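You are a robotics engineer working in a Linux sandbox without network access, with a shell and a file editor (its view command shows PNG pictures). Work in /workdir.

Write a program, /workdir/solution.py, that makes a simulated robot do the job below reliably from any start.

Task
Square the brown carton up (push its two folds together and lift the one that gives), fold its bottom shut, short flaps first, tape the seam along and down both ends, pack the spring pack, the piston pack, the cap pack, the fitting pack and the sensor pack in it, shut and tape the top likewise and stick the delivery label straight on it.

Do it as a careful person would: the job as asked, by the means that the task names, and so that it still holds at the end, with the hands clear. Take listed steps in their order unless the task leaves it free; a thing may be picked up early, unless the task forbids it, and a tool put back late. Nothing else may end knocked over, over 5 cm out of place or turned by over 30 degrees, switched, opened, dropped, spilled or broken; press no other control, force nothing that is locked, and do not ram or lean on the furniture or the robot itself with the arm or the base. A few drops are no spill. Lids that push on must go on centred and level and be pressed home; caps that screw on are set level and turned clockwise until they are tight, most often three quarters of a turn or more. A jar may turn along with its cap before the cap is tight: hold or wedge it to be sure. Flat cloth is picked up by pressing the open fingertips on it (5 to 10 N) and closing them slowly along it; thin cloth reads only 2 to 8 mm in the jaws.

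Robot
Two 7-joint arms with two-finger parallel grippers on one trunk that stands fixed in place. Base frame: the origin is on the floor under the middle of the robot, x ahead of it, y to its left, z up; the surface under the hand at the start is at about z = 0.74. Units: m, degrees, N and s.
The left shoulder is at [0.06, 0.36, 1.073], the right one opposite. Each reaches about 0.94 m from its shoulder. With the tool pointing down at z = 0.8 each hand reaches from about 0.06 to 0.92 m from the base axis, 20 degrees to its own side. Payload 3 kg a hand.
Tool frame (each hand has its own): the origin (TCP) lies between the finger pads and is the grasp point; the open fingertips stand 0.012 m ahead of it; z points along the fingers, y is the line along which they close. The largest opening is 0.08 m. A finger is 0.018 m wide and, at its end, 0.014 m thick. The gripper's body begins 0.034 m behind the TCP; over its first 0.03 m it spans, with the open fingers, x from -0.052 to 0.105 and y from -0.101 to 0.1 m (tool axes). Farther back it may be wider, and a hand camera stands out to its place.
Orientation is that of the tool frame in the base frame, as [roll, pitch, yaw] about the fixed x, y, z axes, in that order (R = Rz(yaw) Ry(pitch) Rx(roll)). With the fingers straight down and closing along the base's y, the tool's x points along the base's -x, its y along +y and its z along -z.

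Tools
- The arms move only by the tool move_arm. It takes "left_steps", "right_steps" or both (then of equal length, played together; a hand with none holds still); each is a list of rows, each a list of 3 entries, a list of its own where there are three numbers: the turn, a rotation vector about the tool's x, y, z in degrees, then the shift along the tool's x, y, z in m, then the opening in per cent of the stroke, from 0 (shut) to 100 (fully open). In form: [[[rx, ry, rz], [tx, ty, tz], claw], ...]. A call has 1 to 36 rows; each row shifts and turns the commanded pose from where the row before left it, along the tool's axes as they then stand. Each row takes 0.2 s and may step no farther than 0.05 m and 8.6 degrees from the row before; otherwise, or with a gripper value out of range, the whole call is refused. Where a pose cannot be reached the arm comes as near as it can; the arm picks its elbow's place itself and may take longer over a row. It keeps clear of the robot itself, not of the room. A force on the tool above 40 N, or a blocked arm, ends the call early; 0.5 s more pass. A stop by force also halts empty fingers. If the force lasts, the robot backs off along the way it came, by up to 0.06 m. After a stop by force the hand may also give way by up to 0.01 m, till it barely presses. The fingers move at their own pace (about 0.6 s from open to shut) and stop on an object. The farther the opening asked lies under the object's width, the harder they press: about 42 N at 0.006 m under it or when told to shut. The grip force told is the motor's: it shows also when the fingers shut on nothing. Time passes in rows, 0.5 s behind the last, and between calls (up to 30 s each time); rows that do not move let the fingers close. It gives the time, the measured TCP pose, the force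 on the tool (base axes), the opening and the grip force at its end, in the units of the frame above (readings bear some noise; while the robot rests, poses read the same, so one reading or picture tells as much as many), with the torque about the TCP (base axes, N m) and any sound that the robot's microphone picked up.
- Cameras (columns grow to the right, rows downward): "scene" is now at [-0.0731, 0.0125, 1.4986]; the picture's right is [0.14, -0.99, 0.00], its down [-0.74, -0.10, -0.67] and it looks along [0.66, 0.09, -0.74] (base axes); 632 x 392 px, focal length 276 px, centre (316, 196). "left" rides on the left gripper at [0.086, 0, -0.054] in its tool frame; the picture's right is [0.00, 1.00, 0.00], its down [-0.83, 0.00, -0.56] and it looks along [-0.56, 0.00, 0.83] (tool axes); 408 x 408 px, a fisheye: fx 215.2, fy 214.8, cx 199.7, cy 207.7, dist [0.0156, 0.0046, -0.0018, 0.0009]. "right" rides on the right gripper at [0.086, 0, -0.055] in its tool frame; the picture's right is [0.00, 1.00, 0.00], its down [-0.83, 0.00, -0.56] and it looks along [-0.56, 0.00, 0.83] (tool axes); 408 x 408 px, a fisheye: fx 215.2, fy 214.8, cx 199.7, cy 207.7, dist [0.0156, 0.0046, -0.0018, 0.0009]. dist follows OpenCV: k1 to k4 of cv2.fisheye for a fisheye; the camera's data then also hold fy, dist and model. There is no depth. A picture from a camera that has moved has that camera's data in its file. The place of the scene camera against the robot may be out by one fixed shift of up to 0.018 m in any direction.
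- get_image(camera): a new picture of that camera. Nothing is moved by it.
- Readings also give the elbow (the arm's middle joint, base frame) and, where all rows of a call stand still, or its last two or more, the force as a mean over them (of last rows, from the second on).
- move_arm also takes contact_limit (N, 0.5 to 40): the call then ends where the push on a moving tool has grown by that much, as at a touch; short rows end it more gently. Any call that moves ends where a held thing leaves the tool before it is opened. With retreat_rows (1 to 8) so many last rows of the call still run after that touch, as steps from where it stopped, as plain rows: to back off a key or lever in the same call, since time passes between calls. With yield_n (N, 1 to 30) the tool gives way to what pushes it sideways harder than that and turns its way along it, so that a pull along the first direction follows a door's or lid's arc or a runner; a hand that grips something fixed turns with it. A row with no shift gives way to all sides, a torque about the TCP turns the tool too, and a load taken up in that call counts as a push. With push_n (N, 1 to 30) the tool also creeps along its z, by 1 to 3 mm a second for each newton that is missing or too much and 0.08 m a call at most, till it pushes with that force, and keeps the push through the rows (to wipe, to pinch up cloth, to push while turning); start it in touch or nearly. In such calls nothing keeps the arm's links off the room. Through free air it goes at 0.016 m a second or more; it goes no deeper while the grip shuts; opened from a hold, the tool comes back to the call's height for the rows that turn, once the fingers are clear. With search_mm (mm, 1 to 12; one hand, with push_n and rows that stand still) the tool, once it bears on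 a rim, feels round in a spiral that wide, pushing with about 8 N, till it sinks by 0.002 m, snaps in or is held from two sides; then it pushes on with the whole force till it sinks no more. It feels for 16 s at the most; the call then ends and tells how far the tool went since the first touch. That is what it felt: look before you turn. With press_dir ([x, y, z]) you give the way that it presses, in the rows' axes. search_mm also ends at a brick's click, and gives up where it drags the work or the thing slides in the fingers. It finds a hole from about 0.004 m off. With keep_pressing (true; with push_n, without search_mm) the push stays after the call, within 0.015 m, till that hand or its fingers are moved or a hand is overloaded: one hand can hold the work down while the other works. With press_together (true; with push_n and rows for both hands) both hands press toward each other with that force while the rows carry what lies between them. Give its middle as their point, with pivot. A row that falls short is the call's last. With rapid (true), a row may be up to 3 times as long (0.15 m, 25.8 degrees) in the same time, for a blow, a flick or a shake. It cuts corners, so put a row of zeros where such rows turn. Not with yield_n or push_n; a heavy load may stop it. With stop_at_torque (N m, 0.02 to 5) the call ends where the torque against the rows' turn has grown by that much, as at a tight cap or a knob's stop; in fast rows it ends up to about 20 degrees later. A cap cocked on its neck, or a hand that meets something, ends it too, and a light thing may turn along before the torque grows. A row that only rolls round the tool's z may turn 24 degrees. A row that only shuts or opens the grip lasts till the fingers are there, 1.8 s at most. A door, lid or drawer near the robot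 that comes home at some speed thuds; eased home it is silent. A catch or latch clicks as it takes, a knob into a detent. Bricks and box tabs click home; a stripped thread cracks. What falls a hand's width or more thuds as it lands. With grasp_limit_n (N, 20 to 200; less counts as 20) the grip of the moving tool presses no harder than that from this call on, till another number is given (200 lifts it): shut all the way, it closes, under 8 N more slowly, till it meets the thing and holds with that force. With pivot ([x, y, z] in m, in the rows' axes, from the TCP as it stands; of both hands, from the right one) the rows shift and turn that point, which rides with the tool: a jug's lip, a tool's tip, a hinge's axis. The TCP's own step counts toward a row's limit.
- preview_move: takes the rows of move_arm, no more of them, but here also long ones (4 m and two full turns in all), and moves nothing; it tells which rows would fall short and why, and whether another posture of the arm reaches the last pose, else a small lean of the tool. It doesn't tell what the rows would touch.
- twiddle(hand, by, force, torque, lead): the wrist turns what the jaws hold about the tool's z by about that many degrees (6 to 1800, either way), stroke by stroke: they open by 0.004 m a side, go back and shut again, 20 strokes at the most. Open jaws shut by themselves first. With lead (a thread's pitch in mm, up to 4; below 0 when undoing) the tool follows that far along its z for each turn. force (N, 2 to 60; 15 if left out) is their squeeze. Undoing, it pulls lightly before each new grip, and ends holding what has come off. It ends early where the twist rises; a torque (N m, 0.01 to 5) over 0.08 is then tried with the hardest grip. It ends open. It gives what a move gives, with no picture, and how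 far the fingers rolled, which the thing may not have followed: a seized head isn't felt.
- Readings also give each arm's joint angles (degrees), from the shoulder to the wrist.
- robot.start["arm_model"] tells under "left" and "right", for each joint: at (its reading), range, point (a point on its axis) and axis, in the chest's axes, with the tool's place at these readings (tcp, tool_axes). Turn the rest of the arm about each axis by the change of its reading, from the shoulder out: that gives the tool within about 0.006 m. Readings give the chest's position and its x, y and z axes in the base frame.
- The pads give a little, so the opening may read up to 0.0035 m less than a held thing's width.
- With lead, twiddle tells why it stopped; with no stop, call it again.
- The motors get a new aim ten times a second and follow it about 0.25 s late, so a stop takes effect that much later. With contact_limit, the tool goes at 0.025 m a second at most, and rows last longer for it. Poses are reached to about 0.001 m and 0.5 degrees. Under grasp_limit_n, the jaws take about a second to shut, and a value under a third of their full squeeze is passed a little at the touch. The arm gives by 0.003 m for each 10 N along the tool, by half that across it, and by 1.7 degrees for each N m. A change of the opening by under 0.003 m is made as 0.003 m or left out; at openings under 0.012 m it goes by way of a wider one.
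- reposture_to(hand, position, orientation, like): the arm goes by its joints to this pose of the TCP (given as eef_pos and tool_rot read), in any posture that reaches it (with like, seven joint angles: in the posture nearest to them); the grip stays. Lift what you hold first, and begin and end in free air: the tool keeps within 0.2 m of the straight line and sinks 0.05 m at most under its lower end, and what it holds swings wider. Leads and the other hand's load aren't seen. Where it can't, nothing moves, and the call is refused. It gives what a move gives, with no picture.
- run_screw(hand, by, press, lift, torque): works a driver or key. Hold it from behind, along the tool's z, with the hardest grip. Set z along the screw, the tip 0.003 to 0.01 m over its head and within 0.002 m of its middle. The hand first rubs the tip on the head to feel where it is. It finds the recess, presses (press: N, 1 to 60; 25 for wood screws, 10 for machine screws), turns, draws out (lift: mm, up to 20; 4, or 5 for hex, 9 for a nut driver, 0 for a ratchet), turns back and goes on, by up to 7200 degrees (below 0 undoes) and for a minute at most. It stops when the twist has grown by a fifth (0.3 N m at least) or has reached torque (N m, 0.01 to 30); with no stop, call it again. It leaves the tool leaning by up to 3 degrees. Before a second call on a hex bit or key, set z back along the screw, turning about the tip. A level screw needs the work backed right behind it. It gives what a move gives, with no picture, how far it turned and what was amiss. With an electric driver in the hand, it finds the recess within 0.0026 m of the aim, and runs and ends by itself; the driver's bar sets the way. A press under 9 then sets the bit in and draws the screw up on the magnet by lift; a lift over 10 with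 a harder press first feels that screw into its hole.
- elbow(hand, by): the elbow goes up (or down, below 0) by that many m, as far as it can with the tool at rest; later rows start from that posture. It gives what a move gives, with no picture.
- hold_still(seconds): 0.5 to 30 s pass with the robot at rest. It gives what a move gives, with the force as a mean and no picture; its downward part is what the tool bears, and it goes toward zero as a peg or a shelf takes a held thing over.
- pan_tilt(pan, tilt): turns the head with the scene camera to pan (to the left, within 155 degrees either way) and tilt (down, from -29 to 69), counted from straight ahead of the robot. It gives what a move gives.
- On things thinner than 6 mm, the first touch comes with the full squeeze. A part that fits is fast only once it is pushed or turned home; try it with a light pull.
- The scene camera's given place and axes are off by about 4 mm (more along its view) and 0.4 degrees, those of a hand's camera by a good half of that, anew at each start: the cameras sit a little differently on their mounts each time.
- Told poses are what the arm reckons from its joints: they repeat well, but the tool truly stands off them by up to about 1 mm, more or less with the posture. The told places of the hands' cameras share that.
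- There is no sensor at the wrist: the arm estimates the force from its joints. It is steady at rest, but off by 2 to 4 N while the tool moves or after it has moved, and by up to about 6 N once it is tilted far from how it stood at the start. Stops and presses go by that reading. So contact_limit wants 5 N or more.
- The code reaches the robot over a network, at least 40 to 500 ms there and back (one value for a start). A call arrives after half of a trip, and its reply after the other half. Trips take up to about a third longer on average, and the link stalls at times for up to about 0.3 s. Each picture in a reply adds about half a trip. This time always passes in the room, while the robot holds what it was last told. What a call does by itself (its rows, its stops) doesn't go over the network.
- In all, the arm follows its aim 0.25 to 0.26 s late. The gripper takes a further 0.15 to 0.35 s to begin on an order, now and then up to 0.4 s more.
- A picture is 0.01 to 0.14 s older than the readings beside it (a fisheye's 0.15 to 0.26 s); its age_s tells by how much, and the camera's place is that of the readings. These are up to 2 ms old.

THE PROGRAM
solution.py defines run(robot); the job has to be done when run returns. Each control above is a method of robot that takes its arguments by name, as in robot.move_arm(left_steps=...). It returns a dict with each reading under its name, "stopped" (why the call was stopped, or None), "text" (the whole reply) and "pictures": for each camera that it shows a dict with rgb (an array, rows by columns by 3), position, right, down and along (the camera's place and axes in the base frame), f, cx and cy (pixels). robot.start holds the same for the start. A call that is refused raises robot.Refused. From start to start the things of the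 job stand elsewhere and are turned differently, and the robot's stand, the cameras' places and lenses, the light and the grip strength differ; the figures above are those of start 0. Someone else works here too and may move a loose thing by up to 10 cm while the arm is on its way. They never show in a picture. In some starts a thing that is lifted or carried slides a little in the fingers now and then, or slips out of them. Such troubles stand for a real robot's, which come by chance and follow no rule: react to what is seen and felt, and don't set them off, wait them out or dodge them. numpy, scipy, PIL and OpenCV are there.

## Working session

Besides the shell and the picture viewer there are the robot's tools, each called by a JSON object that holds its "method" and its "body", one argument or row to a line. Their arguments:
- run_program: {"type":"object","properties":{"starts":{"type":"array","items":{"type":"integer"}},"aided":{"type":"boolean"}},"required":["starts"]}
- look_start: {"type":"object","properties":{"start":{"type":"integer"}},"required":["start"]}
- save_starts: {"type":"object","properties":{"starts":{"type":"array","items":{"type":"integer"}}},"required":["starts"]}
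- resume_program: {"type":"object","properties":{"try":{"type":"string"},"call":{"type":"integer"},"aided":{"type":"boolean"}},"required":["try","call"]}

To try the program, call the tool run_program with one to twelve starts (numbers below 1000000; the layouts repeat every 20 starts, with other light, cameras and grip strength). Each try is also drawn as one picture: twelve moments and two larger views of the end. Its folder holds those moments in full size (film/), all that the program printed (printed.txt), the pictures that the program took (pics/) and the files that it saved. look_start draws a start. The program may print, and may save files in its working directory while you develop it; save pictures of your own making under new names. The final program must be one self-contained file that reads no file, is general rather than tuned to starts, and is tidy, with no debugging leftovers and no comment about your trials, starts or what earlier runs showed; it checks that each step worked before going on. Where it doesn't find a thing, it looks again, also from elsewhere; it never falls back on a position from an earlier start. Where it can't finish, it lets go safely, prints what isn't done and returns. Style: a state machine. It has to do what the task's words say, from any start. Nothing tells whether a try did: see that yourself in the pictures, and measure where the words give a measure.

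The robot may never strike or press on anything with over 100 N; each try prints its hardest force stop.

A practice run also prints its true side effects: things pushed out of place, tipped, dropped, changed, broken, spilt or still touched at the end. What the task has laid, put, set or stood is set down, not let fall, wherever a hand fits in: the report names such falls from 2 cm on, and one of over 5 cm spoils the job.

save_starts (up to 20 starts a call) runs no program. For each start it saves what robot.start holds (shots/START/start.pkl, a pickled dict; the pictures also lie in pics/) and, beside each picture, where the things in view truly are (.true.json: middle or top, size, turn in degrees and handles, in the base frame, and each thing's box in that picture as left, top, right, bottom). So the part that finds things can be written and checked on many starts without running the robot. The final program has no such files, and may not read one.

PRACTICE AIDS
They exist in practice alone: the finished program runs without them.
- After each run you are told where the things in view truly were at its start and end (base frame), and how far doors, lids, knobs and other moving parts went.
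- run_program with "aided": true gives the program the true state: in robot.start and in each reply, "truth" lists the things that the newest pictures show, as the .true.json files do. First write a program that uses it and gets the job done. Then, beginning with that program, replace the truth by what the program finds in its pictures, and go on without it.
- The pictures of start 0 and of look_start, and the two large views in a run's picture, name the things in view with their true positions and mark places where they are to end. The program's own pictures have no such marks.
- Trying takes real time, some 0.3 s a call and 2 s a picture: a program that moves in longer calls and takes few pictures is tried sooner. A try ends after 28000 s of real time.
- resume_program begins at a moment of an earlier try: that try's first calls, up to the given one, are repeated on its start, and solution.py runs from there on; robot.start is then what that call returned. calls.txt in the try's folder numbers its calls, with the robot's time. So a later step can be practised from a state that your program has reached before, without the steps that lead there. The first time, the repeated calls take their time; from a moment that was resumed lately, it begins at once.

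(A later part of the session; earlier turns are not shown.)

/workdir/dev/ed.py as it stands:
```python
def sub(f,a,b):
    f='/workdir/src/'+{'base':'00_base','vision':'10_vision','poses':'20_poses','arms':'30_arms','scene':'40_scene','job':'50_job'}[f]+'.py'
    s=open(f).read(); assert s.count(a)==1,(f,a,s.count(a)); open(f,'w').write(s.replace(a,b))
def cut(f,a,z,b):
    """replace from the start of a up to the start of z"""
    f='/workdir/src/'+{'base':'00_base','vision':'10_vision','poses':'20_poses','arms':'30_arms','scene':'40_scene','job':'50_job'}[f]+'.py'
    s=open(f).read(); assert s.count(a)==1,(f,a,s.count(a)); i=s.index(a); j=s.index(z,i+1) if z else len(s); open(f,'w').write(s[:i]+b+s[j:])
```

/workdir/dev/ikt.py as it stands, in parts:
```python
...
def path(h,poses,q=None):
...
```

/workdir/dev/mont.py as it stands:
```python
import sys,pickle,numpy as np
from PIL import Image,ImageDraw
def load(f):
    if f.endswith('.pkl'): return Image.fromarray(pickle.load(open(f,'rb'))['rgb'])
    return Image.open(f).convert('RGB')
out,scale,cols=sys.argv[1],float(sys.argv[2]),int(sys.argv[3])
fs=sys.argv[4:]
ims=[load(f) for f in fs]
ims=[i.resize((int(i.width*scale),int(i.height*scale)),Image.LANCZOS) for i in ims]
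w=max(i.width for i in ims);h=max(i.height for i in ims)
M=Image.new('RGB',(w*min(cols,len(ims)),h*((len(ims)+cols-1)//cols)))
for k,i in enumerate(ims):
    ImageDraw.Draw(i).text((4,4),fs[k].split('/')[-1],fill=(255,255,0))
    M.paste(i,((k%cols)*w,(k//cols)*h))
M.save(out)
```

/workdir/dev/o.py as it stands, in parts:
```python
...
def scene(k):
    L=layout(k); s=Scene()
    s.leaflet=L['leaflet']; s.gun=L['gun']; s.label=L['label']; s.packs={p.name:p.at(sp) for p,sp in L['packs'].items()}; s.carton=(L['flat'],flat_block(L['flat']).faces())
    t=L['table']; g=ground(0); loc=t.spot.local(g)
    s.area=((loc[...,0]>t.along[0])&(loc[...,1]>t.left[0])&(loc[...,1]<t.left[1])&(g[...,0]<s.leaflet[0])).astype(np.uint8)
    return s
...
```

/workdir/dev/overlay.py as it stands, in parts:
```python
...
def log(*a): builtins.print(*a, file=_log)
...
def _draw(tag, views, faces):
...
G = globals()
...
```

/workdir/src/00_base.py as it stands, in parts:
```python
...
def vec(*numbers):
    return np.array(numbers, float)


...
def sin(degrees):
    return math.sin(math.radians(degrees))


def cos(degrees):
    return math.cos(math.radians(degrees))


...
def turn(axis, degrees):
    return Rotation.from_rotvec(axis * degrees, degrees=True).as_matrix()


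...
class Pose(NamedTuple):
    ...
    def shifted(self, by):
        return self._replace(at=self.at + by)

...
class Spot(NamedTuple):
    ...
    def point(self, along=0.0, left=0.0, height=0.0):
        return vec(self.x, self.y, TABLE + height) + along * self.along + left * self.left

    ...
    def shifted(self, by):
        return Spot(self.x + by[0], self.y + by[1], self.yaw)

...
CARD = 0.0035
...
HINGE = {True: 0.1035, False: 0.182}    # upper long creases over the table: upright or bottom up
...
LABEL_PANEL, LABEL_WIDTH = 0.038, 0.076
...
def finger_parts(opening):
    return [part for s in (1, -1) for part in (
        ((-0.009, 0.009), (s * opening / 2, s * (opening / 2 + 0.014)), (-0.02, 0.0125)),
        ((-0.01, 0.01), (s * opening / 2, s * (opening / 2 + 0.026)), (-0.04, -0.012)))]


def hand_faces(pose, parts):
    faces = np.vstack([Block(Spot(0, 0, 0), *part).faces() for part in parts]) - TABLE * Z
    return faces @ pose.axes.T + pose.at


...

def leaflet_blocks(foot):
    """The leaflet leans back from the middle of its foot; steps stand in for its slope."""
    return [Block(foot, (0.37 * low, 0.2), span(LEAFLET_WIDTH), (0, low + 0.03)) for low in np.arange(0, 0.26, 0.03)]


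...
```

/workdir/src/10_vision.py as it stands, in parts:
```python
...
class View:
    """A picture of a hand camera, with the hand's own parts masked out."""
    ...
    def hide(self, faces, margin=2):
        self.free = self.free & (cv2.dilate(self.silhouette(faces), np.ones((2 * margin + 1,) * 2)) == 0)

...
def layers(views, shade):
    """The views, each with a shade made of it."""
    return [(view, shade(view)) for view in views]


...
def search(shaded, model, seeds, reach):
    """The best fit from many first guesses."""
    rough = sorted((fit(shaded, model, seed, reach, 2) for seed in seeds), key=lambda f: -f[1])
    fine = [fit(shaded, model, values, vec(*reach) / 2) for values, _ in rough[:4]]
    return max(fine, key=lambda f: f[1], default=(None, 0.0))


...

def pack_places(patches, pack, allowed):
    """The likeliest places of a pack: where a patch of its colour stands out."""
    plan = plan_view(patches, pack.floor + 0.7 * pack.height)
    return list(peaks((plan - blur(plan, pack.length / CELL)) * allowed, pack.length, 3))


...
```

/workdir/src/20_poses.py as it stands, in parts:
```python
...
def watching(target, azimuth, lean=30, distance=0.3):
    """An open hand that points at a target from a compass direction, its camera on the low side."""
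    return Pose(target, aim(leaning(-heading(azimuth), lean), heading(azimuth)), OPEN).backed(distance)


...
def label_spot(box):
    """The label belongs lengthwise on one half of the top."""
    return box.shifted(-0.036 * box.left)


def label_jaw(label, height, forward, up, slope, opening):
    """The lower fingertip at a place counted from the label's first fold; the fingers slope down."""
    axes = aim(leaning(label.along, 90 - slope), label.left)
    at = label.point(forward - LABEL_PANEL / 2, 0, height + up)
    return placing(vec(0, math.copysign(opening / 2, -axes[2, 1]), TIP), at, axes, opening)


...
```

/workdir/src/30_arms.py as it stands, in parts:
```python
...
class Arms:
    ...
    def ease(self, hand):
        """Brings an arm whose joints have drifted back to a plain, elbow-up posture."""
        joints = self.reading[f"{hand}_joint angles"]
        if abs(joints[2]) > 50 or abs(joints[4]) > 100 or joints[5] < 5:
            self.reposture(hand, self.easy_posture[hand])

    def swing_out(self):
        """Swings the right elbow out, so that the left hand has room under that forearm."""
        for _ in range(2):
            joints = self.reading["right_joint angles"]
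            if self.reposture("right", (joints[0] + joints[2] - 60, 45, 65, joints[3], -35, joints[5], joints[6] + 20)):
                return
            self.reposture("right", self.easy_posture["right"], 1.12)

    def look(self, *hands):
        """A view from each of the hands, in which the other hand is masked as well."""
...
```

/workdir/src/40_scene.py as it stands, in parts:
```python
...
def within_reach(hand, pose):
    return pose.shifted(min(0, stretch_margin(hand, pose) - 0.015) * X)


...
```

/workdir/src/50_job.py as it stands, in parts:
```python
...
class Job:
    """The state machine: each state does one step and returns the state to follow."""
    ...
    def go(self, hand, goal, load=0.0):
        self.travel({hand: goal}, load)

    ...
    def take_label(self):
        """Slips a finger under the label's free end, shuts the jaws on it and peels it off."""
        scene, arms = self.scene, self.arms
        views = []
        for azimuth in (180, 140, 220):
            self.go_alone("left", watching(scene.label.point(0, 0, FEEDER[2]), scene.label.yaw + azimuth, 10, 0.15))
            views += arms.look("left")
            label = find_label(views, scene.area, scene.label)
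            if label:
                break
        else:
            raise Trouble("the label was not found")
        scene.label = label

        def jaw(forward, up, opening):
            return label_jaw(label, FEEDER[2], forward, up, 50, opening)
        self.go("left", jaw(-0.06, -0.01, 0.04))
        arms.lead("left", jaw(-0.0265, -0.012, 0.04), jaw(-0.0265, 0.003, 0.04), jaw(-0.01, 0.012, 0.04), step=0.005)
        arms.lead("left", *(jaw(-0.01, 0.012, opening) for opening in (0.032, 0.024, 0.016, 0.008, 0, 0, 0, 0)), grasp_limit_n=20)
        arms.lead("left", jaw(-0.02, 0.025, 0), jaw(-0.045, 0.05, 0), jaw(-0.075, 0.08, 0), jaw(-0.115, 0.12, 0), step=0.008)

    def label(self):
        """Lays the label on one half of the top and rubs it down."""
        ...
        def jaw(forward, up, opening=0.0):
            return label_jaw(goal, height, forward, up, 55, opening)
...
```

```bash
cd /workdir && for r in runs/078_start62 runs/074_start42 runs/078_start60 runs/074_start54 runs/074_start72; do echo $r; grep -E -B3 -A0 "take_label" $r/log.txt | cut -c1-200; grep -o "delivery_label=[^ ]*" $r/log.txt | head -1; done; python3 dev/mont.py /tmp/m.jpg 1 2 runs/078_start62/f481_label.jpg $(ls runs/074_start42/f*_label.jpg) $(ls runs/078_start60/f*_label.jpg) $(ls runs/078_start81/f*_label.jpg)
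```

```text
runs/078_start62
477 -1s get_image left slide_box>see_box>see_carton>look:2271 
478 -1s get_image right slide_box>see_box>see_carton>look:2271 
   SEE carton (581,-180)y0.3 (90.0,103.9,97.9,90.0,90.2) q0.87
479 992s  take_label>go_alone>go_both>travel:2274 L(700,197,963) R(501,-500,1099) 
480 992s  take_label>look:2274 L(699,196,963) 
481 -1s get_image left take_label>look:2274 
   SEE label (725,195)y0.1
482 997s  take_label>go>travel:2274 L(654,196,827) 
483 1000s  take_label:2274 L(704,196,850) delivery_label=(744,196,826)y-90t6
484 1002s  take_label:2274 L(690,195,838)F(3,2,4) miss3/1 o2.0/28N delivery_label=(749,196,824)y-90
485 1007s  take_label:2274 L(584,195,944) o0.0/34N delivery_label=(622,195,888)y-90t59
delivery_label=(729,196,815)y-90
runs/074_start42
465 -1s get_image left slide_box>see_box>see_carton>look:2123 
466 -1s get_image right slide_box>see_box>see_carton>look:2123 
   SEE carton (582,-180)y0.0 (91.1,114.4,109.8,90.0,90.3) q0.91
467 1025s  take_label>go_alone>go_both>travel:2126 L(700,196,963) R(500,-500,1101) 
468 1026s  take_label>look:2126 L(700,195,963) 
469 -1s get_image left take_label>look:2126 
   SEE label (726,196)y-0.1
470 1030s  take_label>go>travel:2126 L(654,195,828) 
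471 1034s  take_label:2126 L(704,195,849) delivery_label=(734,196,829)y-90
472 1037s  take_label:2126 L(690,195,838) o0.4/15N 
473 1042s  take_label:2126 L(585,196,944) o0.4/16N delivery_label=(610,197,903)y-90t59
delivery_label=(729,196,815)y-90
runs/078_start60
488 -1s get_image left slide_box>see_box>see_carton>look:2271 
489 -1s get_image right slide_box>see_box>see_carton>look:2271 
   SEE carton (580,-179)y-0.1 (90.6,89.8,88.3,90.0,90.0) q0.96
490 1109s  take_label>go_alone>go_both>travel:2274 L(639,213,963) R(501,-500,1100) 
491 1110s  take_label>look:2274 L(639,212,963) 
492 -1s get_image left take_label>look:2274 
   SEE label (663,212)y-0.2
493 1115s  take_label>go>travel:2274 L(591,212,828) q(68,45,-54,142,-26,-33,-29) 
494 1118s  take_label:2274 L(641,211,849) delivery_label=(671,215,829)y-90
495 1120s  take_label:2274 L(626,212,837)F(4,0,0) o0.5/17N q(62,44,-51,136,-29,-29,-29) delivery_label=(671,215,830)y-90t2
496 1126s  take_label:2274 L(521,213,943)F(3,-0,-3) o0.3/17N delivery_label=(546,216,902)y-90t59
delivery_label=(665,215,815)y-90
runs/074_start54
527 -1s get_image left slide_box>see_box>see_carton>look:2123 
528 -1s get_image right slide_box>see_box>see_carton>look:2123 
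   SEE carton (551,-229)y0.1 (91.8,106.8,93.6,90.0,90.2) q0.91
529 1091s  take_label>go_alone>go_both>travel:2126 L(646,104,964) R(501,-500,1099) 
530 1092s  take_label>look:2126 L(646,104,964) 
531 -1s get_image left take_label>look:2126 
   SEE label (670,114)y24.1
532 1096s  take_label>go>travel:2126 L(604,85,828) 
533 1099s  take_label:2126 L(650,106,850) delivery_label=(675,117,830)y-66t18
534 1101s  take_label:2126 L(636,99,836)F(2,-2,2) o0.4/21N delivery_label=(672,116,832)y-66t6
535 1106s  take_label:2126 L(541,57,944) o0.4/21N delivery_label=(560,66,909)y-66t59
delivery_label=(672,116,815)y-66
runs/074_start72
521 -1s get_image left slide_box>see_box>see_carton>look:2123 
522 -1s get_image right slide_box>see_box>see_carton>look:2123 
   SEE carton (580,-186)y0.2 (92.2,86.0,93.0,90.0,90.0) q0.93
523 1214s  take_label>go_alone>go_both>travel:2126 L(590,212,962) R(500,-500,1099) 
524 1215s  take_label>look:2126 L(590,212,962) 
525 -1s get_image left take_label>look:2126 
   SEE label (618,212)y0.1
526 1219s  take_label>go>travel:2126 L(547,212,828) 
527 1223s  take_label:2126 L(596,212,850) delivery_label=(623,215,831)y-90t18
528 1225s  take_label:2126 L(582,212,837) delivery_label=(622,216,832)y-90t7
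529 1230s  take_label:2126 L(477,212,944)F(0,-5,-0) delivery_label=(498,215,909)y-90t59
delivery_label=(615,215,815)y-90
```

View /tmp/m.jpg

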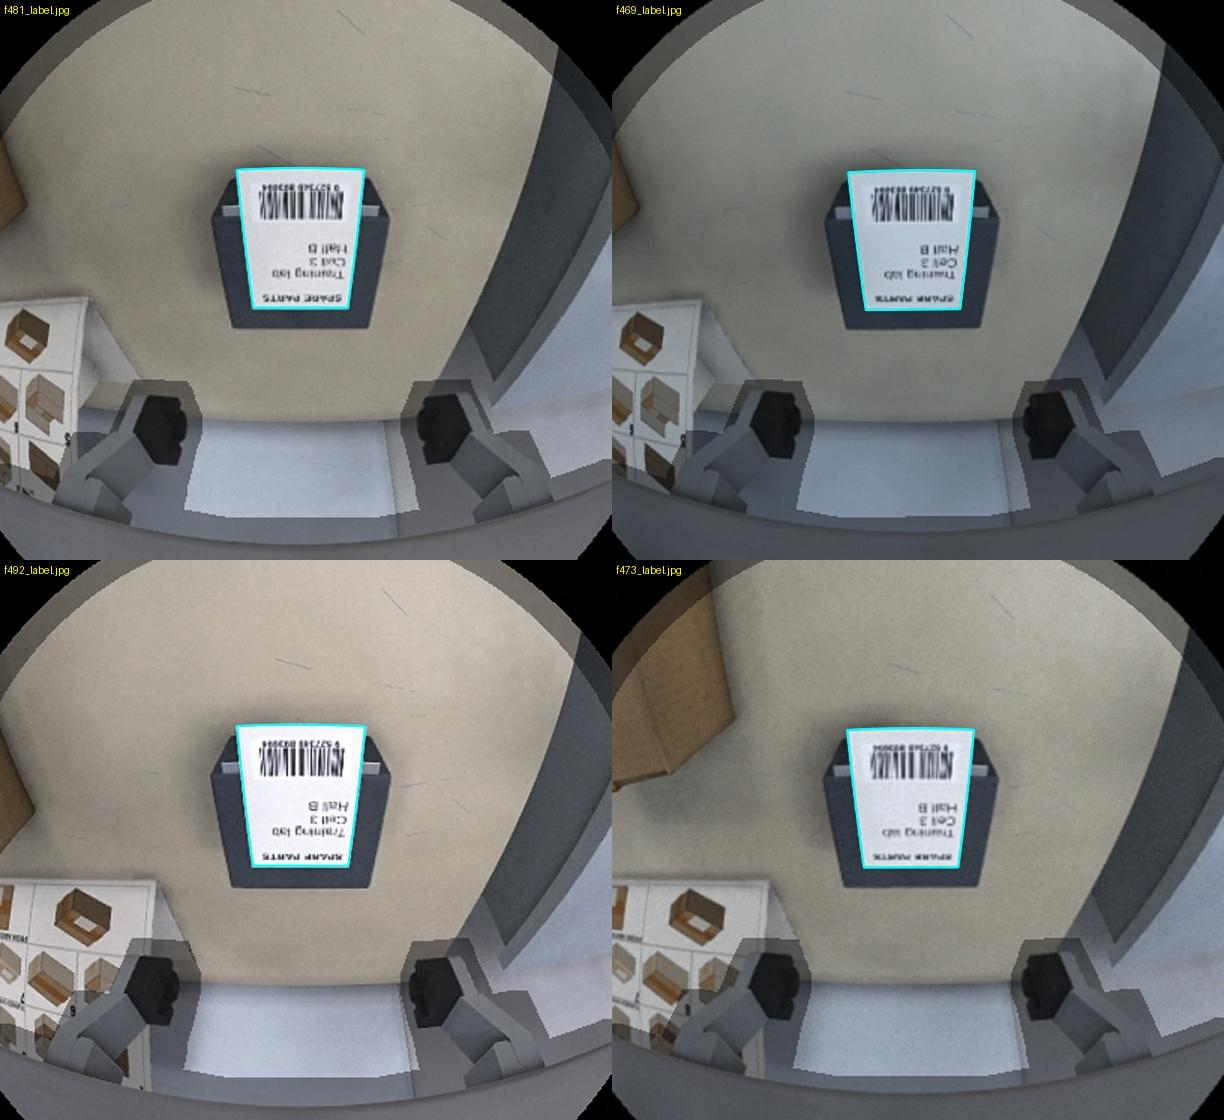

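```bash
cd /workdir && cat /tmp/mock.txt | tail -5; grep -c "left the tool" runs/078_start62/log.txt; grep -n "def watching" -A12 src/20_poses.py; sed -n '/def table_cast/,/def pack(self/p' src/10_vision.py; cat build; sed -n 1,30p src/20_poses.py; for r in runs/07[458]_start*; do grep "SEE stuck" $r/log.txt | tail -1; done
```

```text
   label:734>rub:740 {'box': (-0.003)}
   ease right check_label:746>see_box:134>see_carton:107 [-116.   51.  129.  144.  -31.   53.  -17.]
      -> [ 21. -32. -15. 145.  12.  48. -49.] 10
The job is done.
sim 804 calls 279 pics 70
2
15:def watching(target, azimuth, lean=30, distance=0.3):
16-    """An open hand that points at a target from a compass direction, its camera on the low side."""
17-    return Pose(target, aim(leaning(-heading(azimuth), lean), heading(azimuth)), OPEN).backed(distance)
18-
19-
20-def park_pose(box, side):
21-    return watching(box.point(0, 0, 0.11), box.yaw + side * 130, 25, 0.32)
22-
23-
24-def end_views(box, upright):
25-    """From these the right hand sees the near and the far end of the seam."""
26-    return (watching(box.point(-0.1, 0, HINGE[upright]), box.yaw - 160, 15, 0.18),
27-            watching(box.point(0.135, 0, HINGE[upright]), box.yaw - 25, 10, 0.13))
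    def table_cast(self):
        """The table's colour in this camera, found as the commonest one beside the card's."""
        pixels = self.project(ground(0))
        seen = sample(self.free, pixels) > 0.99
        warm, green = (sample(blur(c, 1.5), pixels)[seen] for c in (self.warm, self.green))
        guesses = np.arange(-0.4, 0.6, 0.005)
        votes = [sum(math.sqrt(np.sum(abs(warm - g - offset) < 0.025)) for offset in (0, 0, CARD_COLOUR[0]))
                 for g in guesses]
        table = abs(warm - guesses[np.argmax(votes)]) < 0.04
        return np.median(warm[table]), np.median(green[table])

    def balance(self, cast):
        """Counts colour and lightness from the table's."""
        self.warm = self.warm - cast[0]
        self.green = self.green - cast[1]
        table = self.free & (self.table() > 0.5)
        self.light = self.light - np.median(self.light[table if table.sum() > 500 else self.free])
        return self

    def table(self):
        return ramp(np.hypot(blur(self.warm, 1), blur(self.green, 1)), 0.08, 0.02)

    def card(self):
        """How much each pixel is card; at the edges, as its share in the mix with what lies behind."""
        shade, rgb = ramp(self.warm, 0.04, 0.3), blur(self.picture["rgb"], 0.6)
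        cores = [cv2.erode(core.astype(np.float32), np.ones((size, size))) for core, size in ((shade > 0.7, 3), (shade < 0.4, 7))]
        inner, outer = (blur(rgb * core[..., None], 3) / (blur(core, 3)[..., None] + 1e-6) for core in cores)
        tint = inner - outer * (inner * outer).sum(-1, keepdims=True) / ((outer ** 2).sum(-1, keepdims=True) + 1)
        share = np.clip((rgb * tint).sum(-1) / ((inner * tint).sum(-1) + 1), 0, 1)
        at_edge = (sum(cores) == 0) & (np.minimum(blur(cores[0], 3), blur(cores[1], 3)) > 0.004)
        return np.where(at_edge, share, shade)

    def tape(self):
        return ramp(self.warm, 0.42, 0.56)

    def dark(self):
        return ramp(self.light, -0.35, -1.0) * ramp(self.warm, 0.0, -0.1)

    def bright(self):
        return ramp(self.light, -0.1, 0.3) * ramp(self.warm, 0.05, -0.05)

    def paper(self):
        return ramp(blur(self.warm, 1), -0.02, -0.06) * ramp(blur(self.warm, 1), -0.2, -0.15)

    def white(self):
        return (ramp(self.warm, -0.01, -0.12) * ramp(self.warm, -0.34, -0.24)
                * ramp(self.green, 0.12, 0.06) * ramp(self.light, -1.1, -0.8))

    def tinted(self, colour, on_card=False):
        """How much each pixel is of the colour, from 0 to 1; shaded card is itself rather warm."""
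        least, full = 0.12, 0.6
        if on_card and colour[0] > 0:
            least = np.interp(self.light, [-1.0, -0.4], [0.5, 0.28])
            full = least + 0.3
        strength = math.hypot(*colour)
        along = (self.warm * colour[0] + self.green * colour[1]) / strength
        across = abs(self.warm * colour[1] - self.green * colour[0]) / strength
        return ramp(along / strength, least, full) * ramp(across - 0.12 * along, 0.14, 0.06)

    def red(self):
        return self.tinted(RED)

    def pack(self, colour, on_card=False, growth=0):
#!/usr/bin/env python3
"""./build final | ./build [resume=RUN:CALL] [halt=EXPR] [trouble=N] [extra=FILE]"""
import sys,glob,base64,re
src='\n\n'.join(open(f).read().strip('\n')+'\n' for f in sorted(glob.glob('/workdir/src/*.py')))
if 'final' not in sys.argv:
    o=dict(a.split('=',1) for a in sys.argv[1:]); res=''
    if 'resume' in o:
        r,c=o['resume'].split(':'); d,=glob.glob(f'/workdir/runs/{r}*'); res=base64.b64encode(open(f'{d}/snap{int(c):03d}.pkl','rb').read()).decode()
    states=sorted(set(re.findall(r'(?:return|else) self\.(\w+)(?= if|\n)',src[src.index('class Job'):]))&set(re.findall(r'    def (\w+)\(self\):',src))|{'survey'})
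    src+=f"\n\nSTATES={states}\nMAX_TROUBLE={o.get('trouble',3)}\nHALT={'lambda name,job: '+o['halt'] if 'halt' in o else None}\nRESUME='{res}'\nFIRST={o.get('state')!r}\n"+open('/workdir/dev/overlay.py').read()
    if 'extra' in o: src+=open(o['extra']).read()
    print(states)
compile(src,'solution.py','exec'); open('/workdir/solution.py','w').write(src)
# ------------------------------------------------------------- hand poses
#
# "box" is the spot of the standing carton, "upright" tells whether its top is up, and a side
# is 1 (left) or -1 (right). "wall" is the spot of the wall that the lying carton rests on.

TIP, HALF_FINGER = 0.0125, 0.009        # fingertip ahead of the TCP, half a finger's width
OPEN = 0.08
GRASP_DEPTH, PACKING_TILT = 0.003, 22   # tilted so, the hand's camera clears the box's wall
DOWN = aim(-Z, -X)
GUN_TILT = 17                           # the gun's handle then rests against the camera
GUN_GRIP = (-0.037, -0.016, 0.027)      # on the handle, in the lying gun's axes
ROLLER = vec(-0.1795, -0.034, -0.002)   # from the grip, in the axes of a hand square to the gun


def watching(target, azimuth, lean=30, distance=0.3):
    """An open hand that points at a target from a compass direction, its camera on the low side."""
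    return Pose(target, aim(leaning(-heading(azimuth), lean), heading(azimuth)), OPEN).backed(distance)


def park_pose(box, side):
    return watching(box.point(0, 0, 0.11), box.yaw + side * 130, 25, 0.32)


def end_views(box, upright):
    """From these the right hand sees the near and the far end of the seam."""
    return (watching(box.point(-0.1, 0, HINGE[upright]), box.yaw - 160, 15, 0.18),
            watching(box.point(0.135, 0, HINGE[upright]), box.yaw - 25, 10, 0.13))


def aside_pose(side):
   SEE stuck label (581,-222)y-0.0 goal (582,-220)y0.1
   SEE stuck label (582,-217)y-0.2 goal (580,-216)y-0.0
   SEE stuck label (597,-218)y-0.7 goal (592,-218)y-0.1
   SEE stuck label (552,-268)y0.1 goal (553,-266)y0.2
   SEE stuck label (561,-253)y-1.2 goal (562,-254)y0.0
   SEE stuck label (591,-219)y-0.3 goal (591,-218)y0.2
   SEE stuck label (571,-226)y0.4 goal (580,-222)y0.3
   SEE stuck label (590,-218)y-0.6 goal (588,-215)y-0.3
   SEE stuck label (581,-220)y0.3 goal (581,-218)y0.2
   SEE stuck label (582,-220)y0.0 goal (580,-219)y0.3
   SEE stuck label (581,-220)y0.4 goal (581,-218)y0.3
   SEE stuck label (593,-213)y-0.1 goal (591,-216)y-0.1
   SEE stuck label (581,-219)y-0.1 goal (580,-218)y0.3
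   SEE stuck label (645,-154)y0.1 goal (640,-156)y0.1
   SEE stuck label (584,-211)y-0.4 goal (581,-214)y-0.4
   SEE stuck label (613,-208)y3.7 goal (594,-219)y-1.7
   SEE stuck label (593,-217)y-0.7 goal (589,-216)y0.0
   SEE stuck label (597,-209)y-1.2 goal (590,-214)y0.1
   SEE stuck label (592,-221)y-0.2 goal (590,-220)y-0.4
   SEE stuck label (604,-220)y-0.1 goal (593,-218)y0.1
   SEE stuck label (582,-220)y-0.2 goal (580,-218)y0.1
   SEE stuck label (636,-165)y-0.5 goal (639,-160)y-0.1
   SEE stuck label (638,-158)y-0.4 goal (640,-158)y-0.5
   SEE stuck label (592,-220)y0.3 goal (591,-218)y0.3
```

```bash
cd /workdir
python3 - <<'E'
import sys; sys.path.insert(0,'dev')
from ed import *
sub('base','''def leaflet_blocks(foot):''','''def held_label_faces(hand, across, out, twist):
    """The label as it droops from the jaws, when it has slid and turned in them by so much."""
    fold, half = 0.028 * Z, LABEL_WIDTH / 2 * X
    ends = (fold - LABEL_PANEL * Z, fold + 2 * LABEL_PANEL * vec(0, -sin(9), cos(9)))
    faces = np.array([[fold - half, fold + half, end + half, end - half] for end in ends])
    return (faces @ turn(Y, twist).T + vec(across, 0, out)) @ hand.axes.T + hand.at


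def leaflet_blocks(foot):''')
sub('vision','''def pack_places(''','''def find_held_label(views, hand):
    """How far the label has slid and turned in the hand, as (across, out, twist); None if it is not seen."""
    seeds = itertools.product((-0.015, 0, 0.015), (0, 0.015), (-15, 0, 15))
    slip, quality = search(layers(views, View.white), functools.partial(held_label_faces, hand), seeds, (0.012, 0.012, 12))
    return slip if quality > 0.6 else None


def pack_places(''')
sub('job','''jaw(-0.0265, -0.012, 0.04), jaw(-0.0265, 0.003, 0.04), jaw(-0.01, 0.012, 0.04), step=0.005)''',
'''*(jaw(*at, 0.04) for at in ((-0.0265, -0.012), (-0.0265, 0.009), (-0.021, 0.017), (-0.01, 0.012))),
                  step=0.005)''')
E
cat > dev/x_label.py <<'E'

def _test(self):
    import random
    arms, height = self.arms, HINGE[True] + CARD
    goal = label_spot(self.scene.work)
    rnd = random.Random(round(1e4 * self.scene.label.x))
    true = [t for t in arms.reading['truth'] if 'label' in t['name']]
    err = vec(rnd.choice((-0.004, -0.003, 0, 0.001)), rnd.choice((-0.012, 0, 0, 0.012)), 0)
    log('ERR', err)
    inner = G['find_label']
    def fl(*a):
        r = inner(*a); return r.shifted(err[0] * r.along + err[1] * r.left)
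    G['find_label'] = fl
    self.take_label()
    arms.ease('left')
    pose = label_jaw(goal, height, 0.024, 0.11, 55, 0.0)
    self.go('left', pose, 0.09)
    arms.swing_out()
    for az, lean, d in ((-56, 15, 0.2), (-45, 20, 0.17), (-70, 15, 0.17)):
        self.go('right', within_reach('right', watching(goal.point(0.035, 0, height + 0.07), goal.yaw + az, lean, d)))
        v = arms.look('right')
        v[0].hide(hand_faces(arms.pose('left'), finger_parts(0.0)))
        slip = find_held_label(v, arms.pose('left'))
        f = held_label_faces(arms.pose('left'), *(slip if slip is not None else (0, 0, 0)))
        log('HELD', slip, (f.reshape(-1, 3).min(0) + f.reshape(-1, 3).max(0)) / 2)
        _draw('held', v, [f])
    raise Halt
Job.clear = _test
E
./build extra=dev/x_label.py trouble=0; sed -n '/^def aside_pose/,/^def flat_spot/p' src/20_poses.py | head -20
```

```text
['align', 'check_label', 'check_seam', 'clear', 'crack', 'crease', 'inspect', 'label', 'pack', 'repack', 'restore_gun', 'shut', 'splay', 'square', 'stand', 'survey', 'tape', 'turn_over']
def aside_pose(side):
    return Pose(vec(0.5, 0.38 * side - 0.12, 1.1), DOWN, OPEN)


def flat_press(flat, rise):
    return Pose(flat.point(0, 0, FLAT[2] + rise), aim(-Z, -flat.along), OPEN).backed(TIP)


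def wall_spot(flat):
    return flat.shifted(flat.left * WIDTH / 2)


def flat_spot(wall):
```

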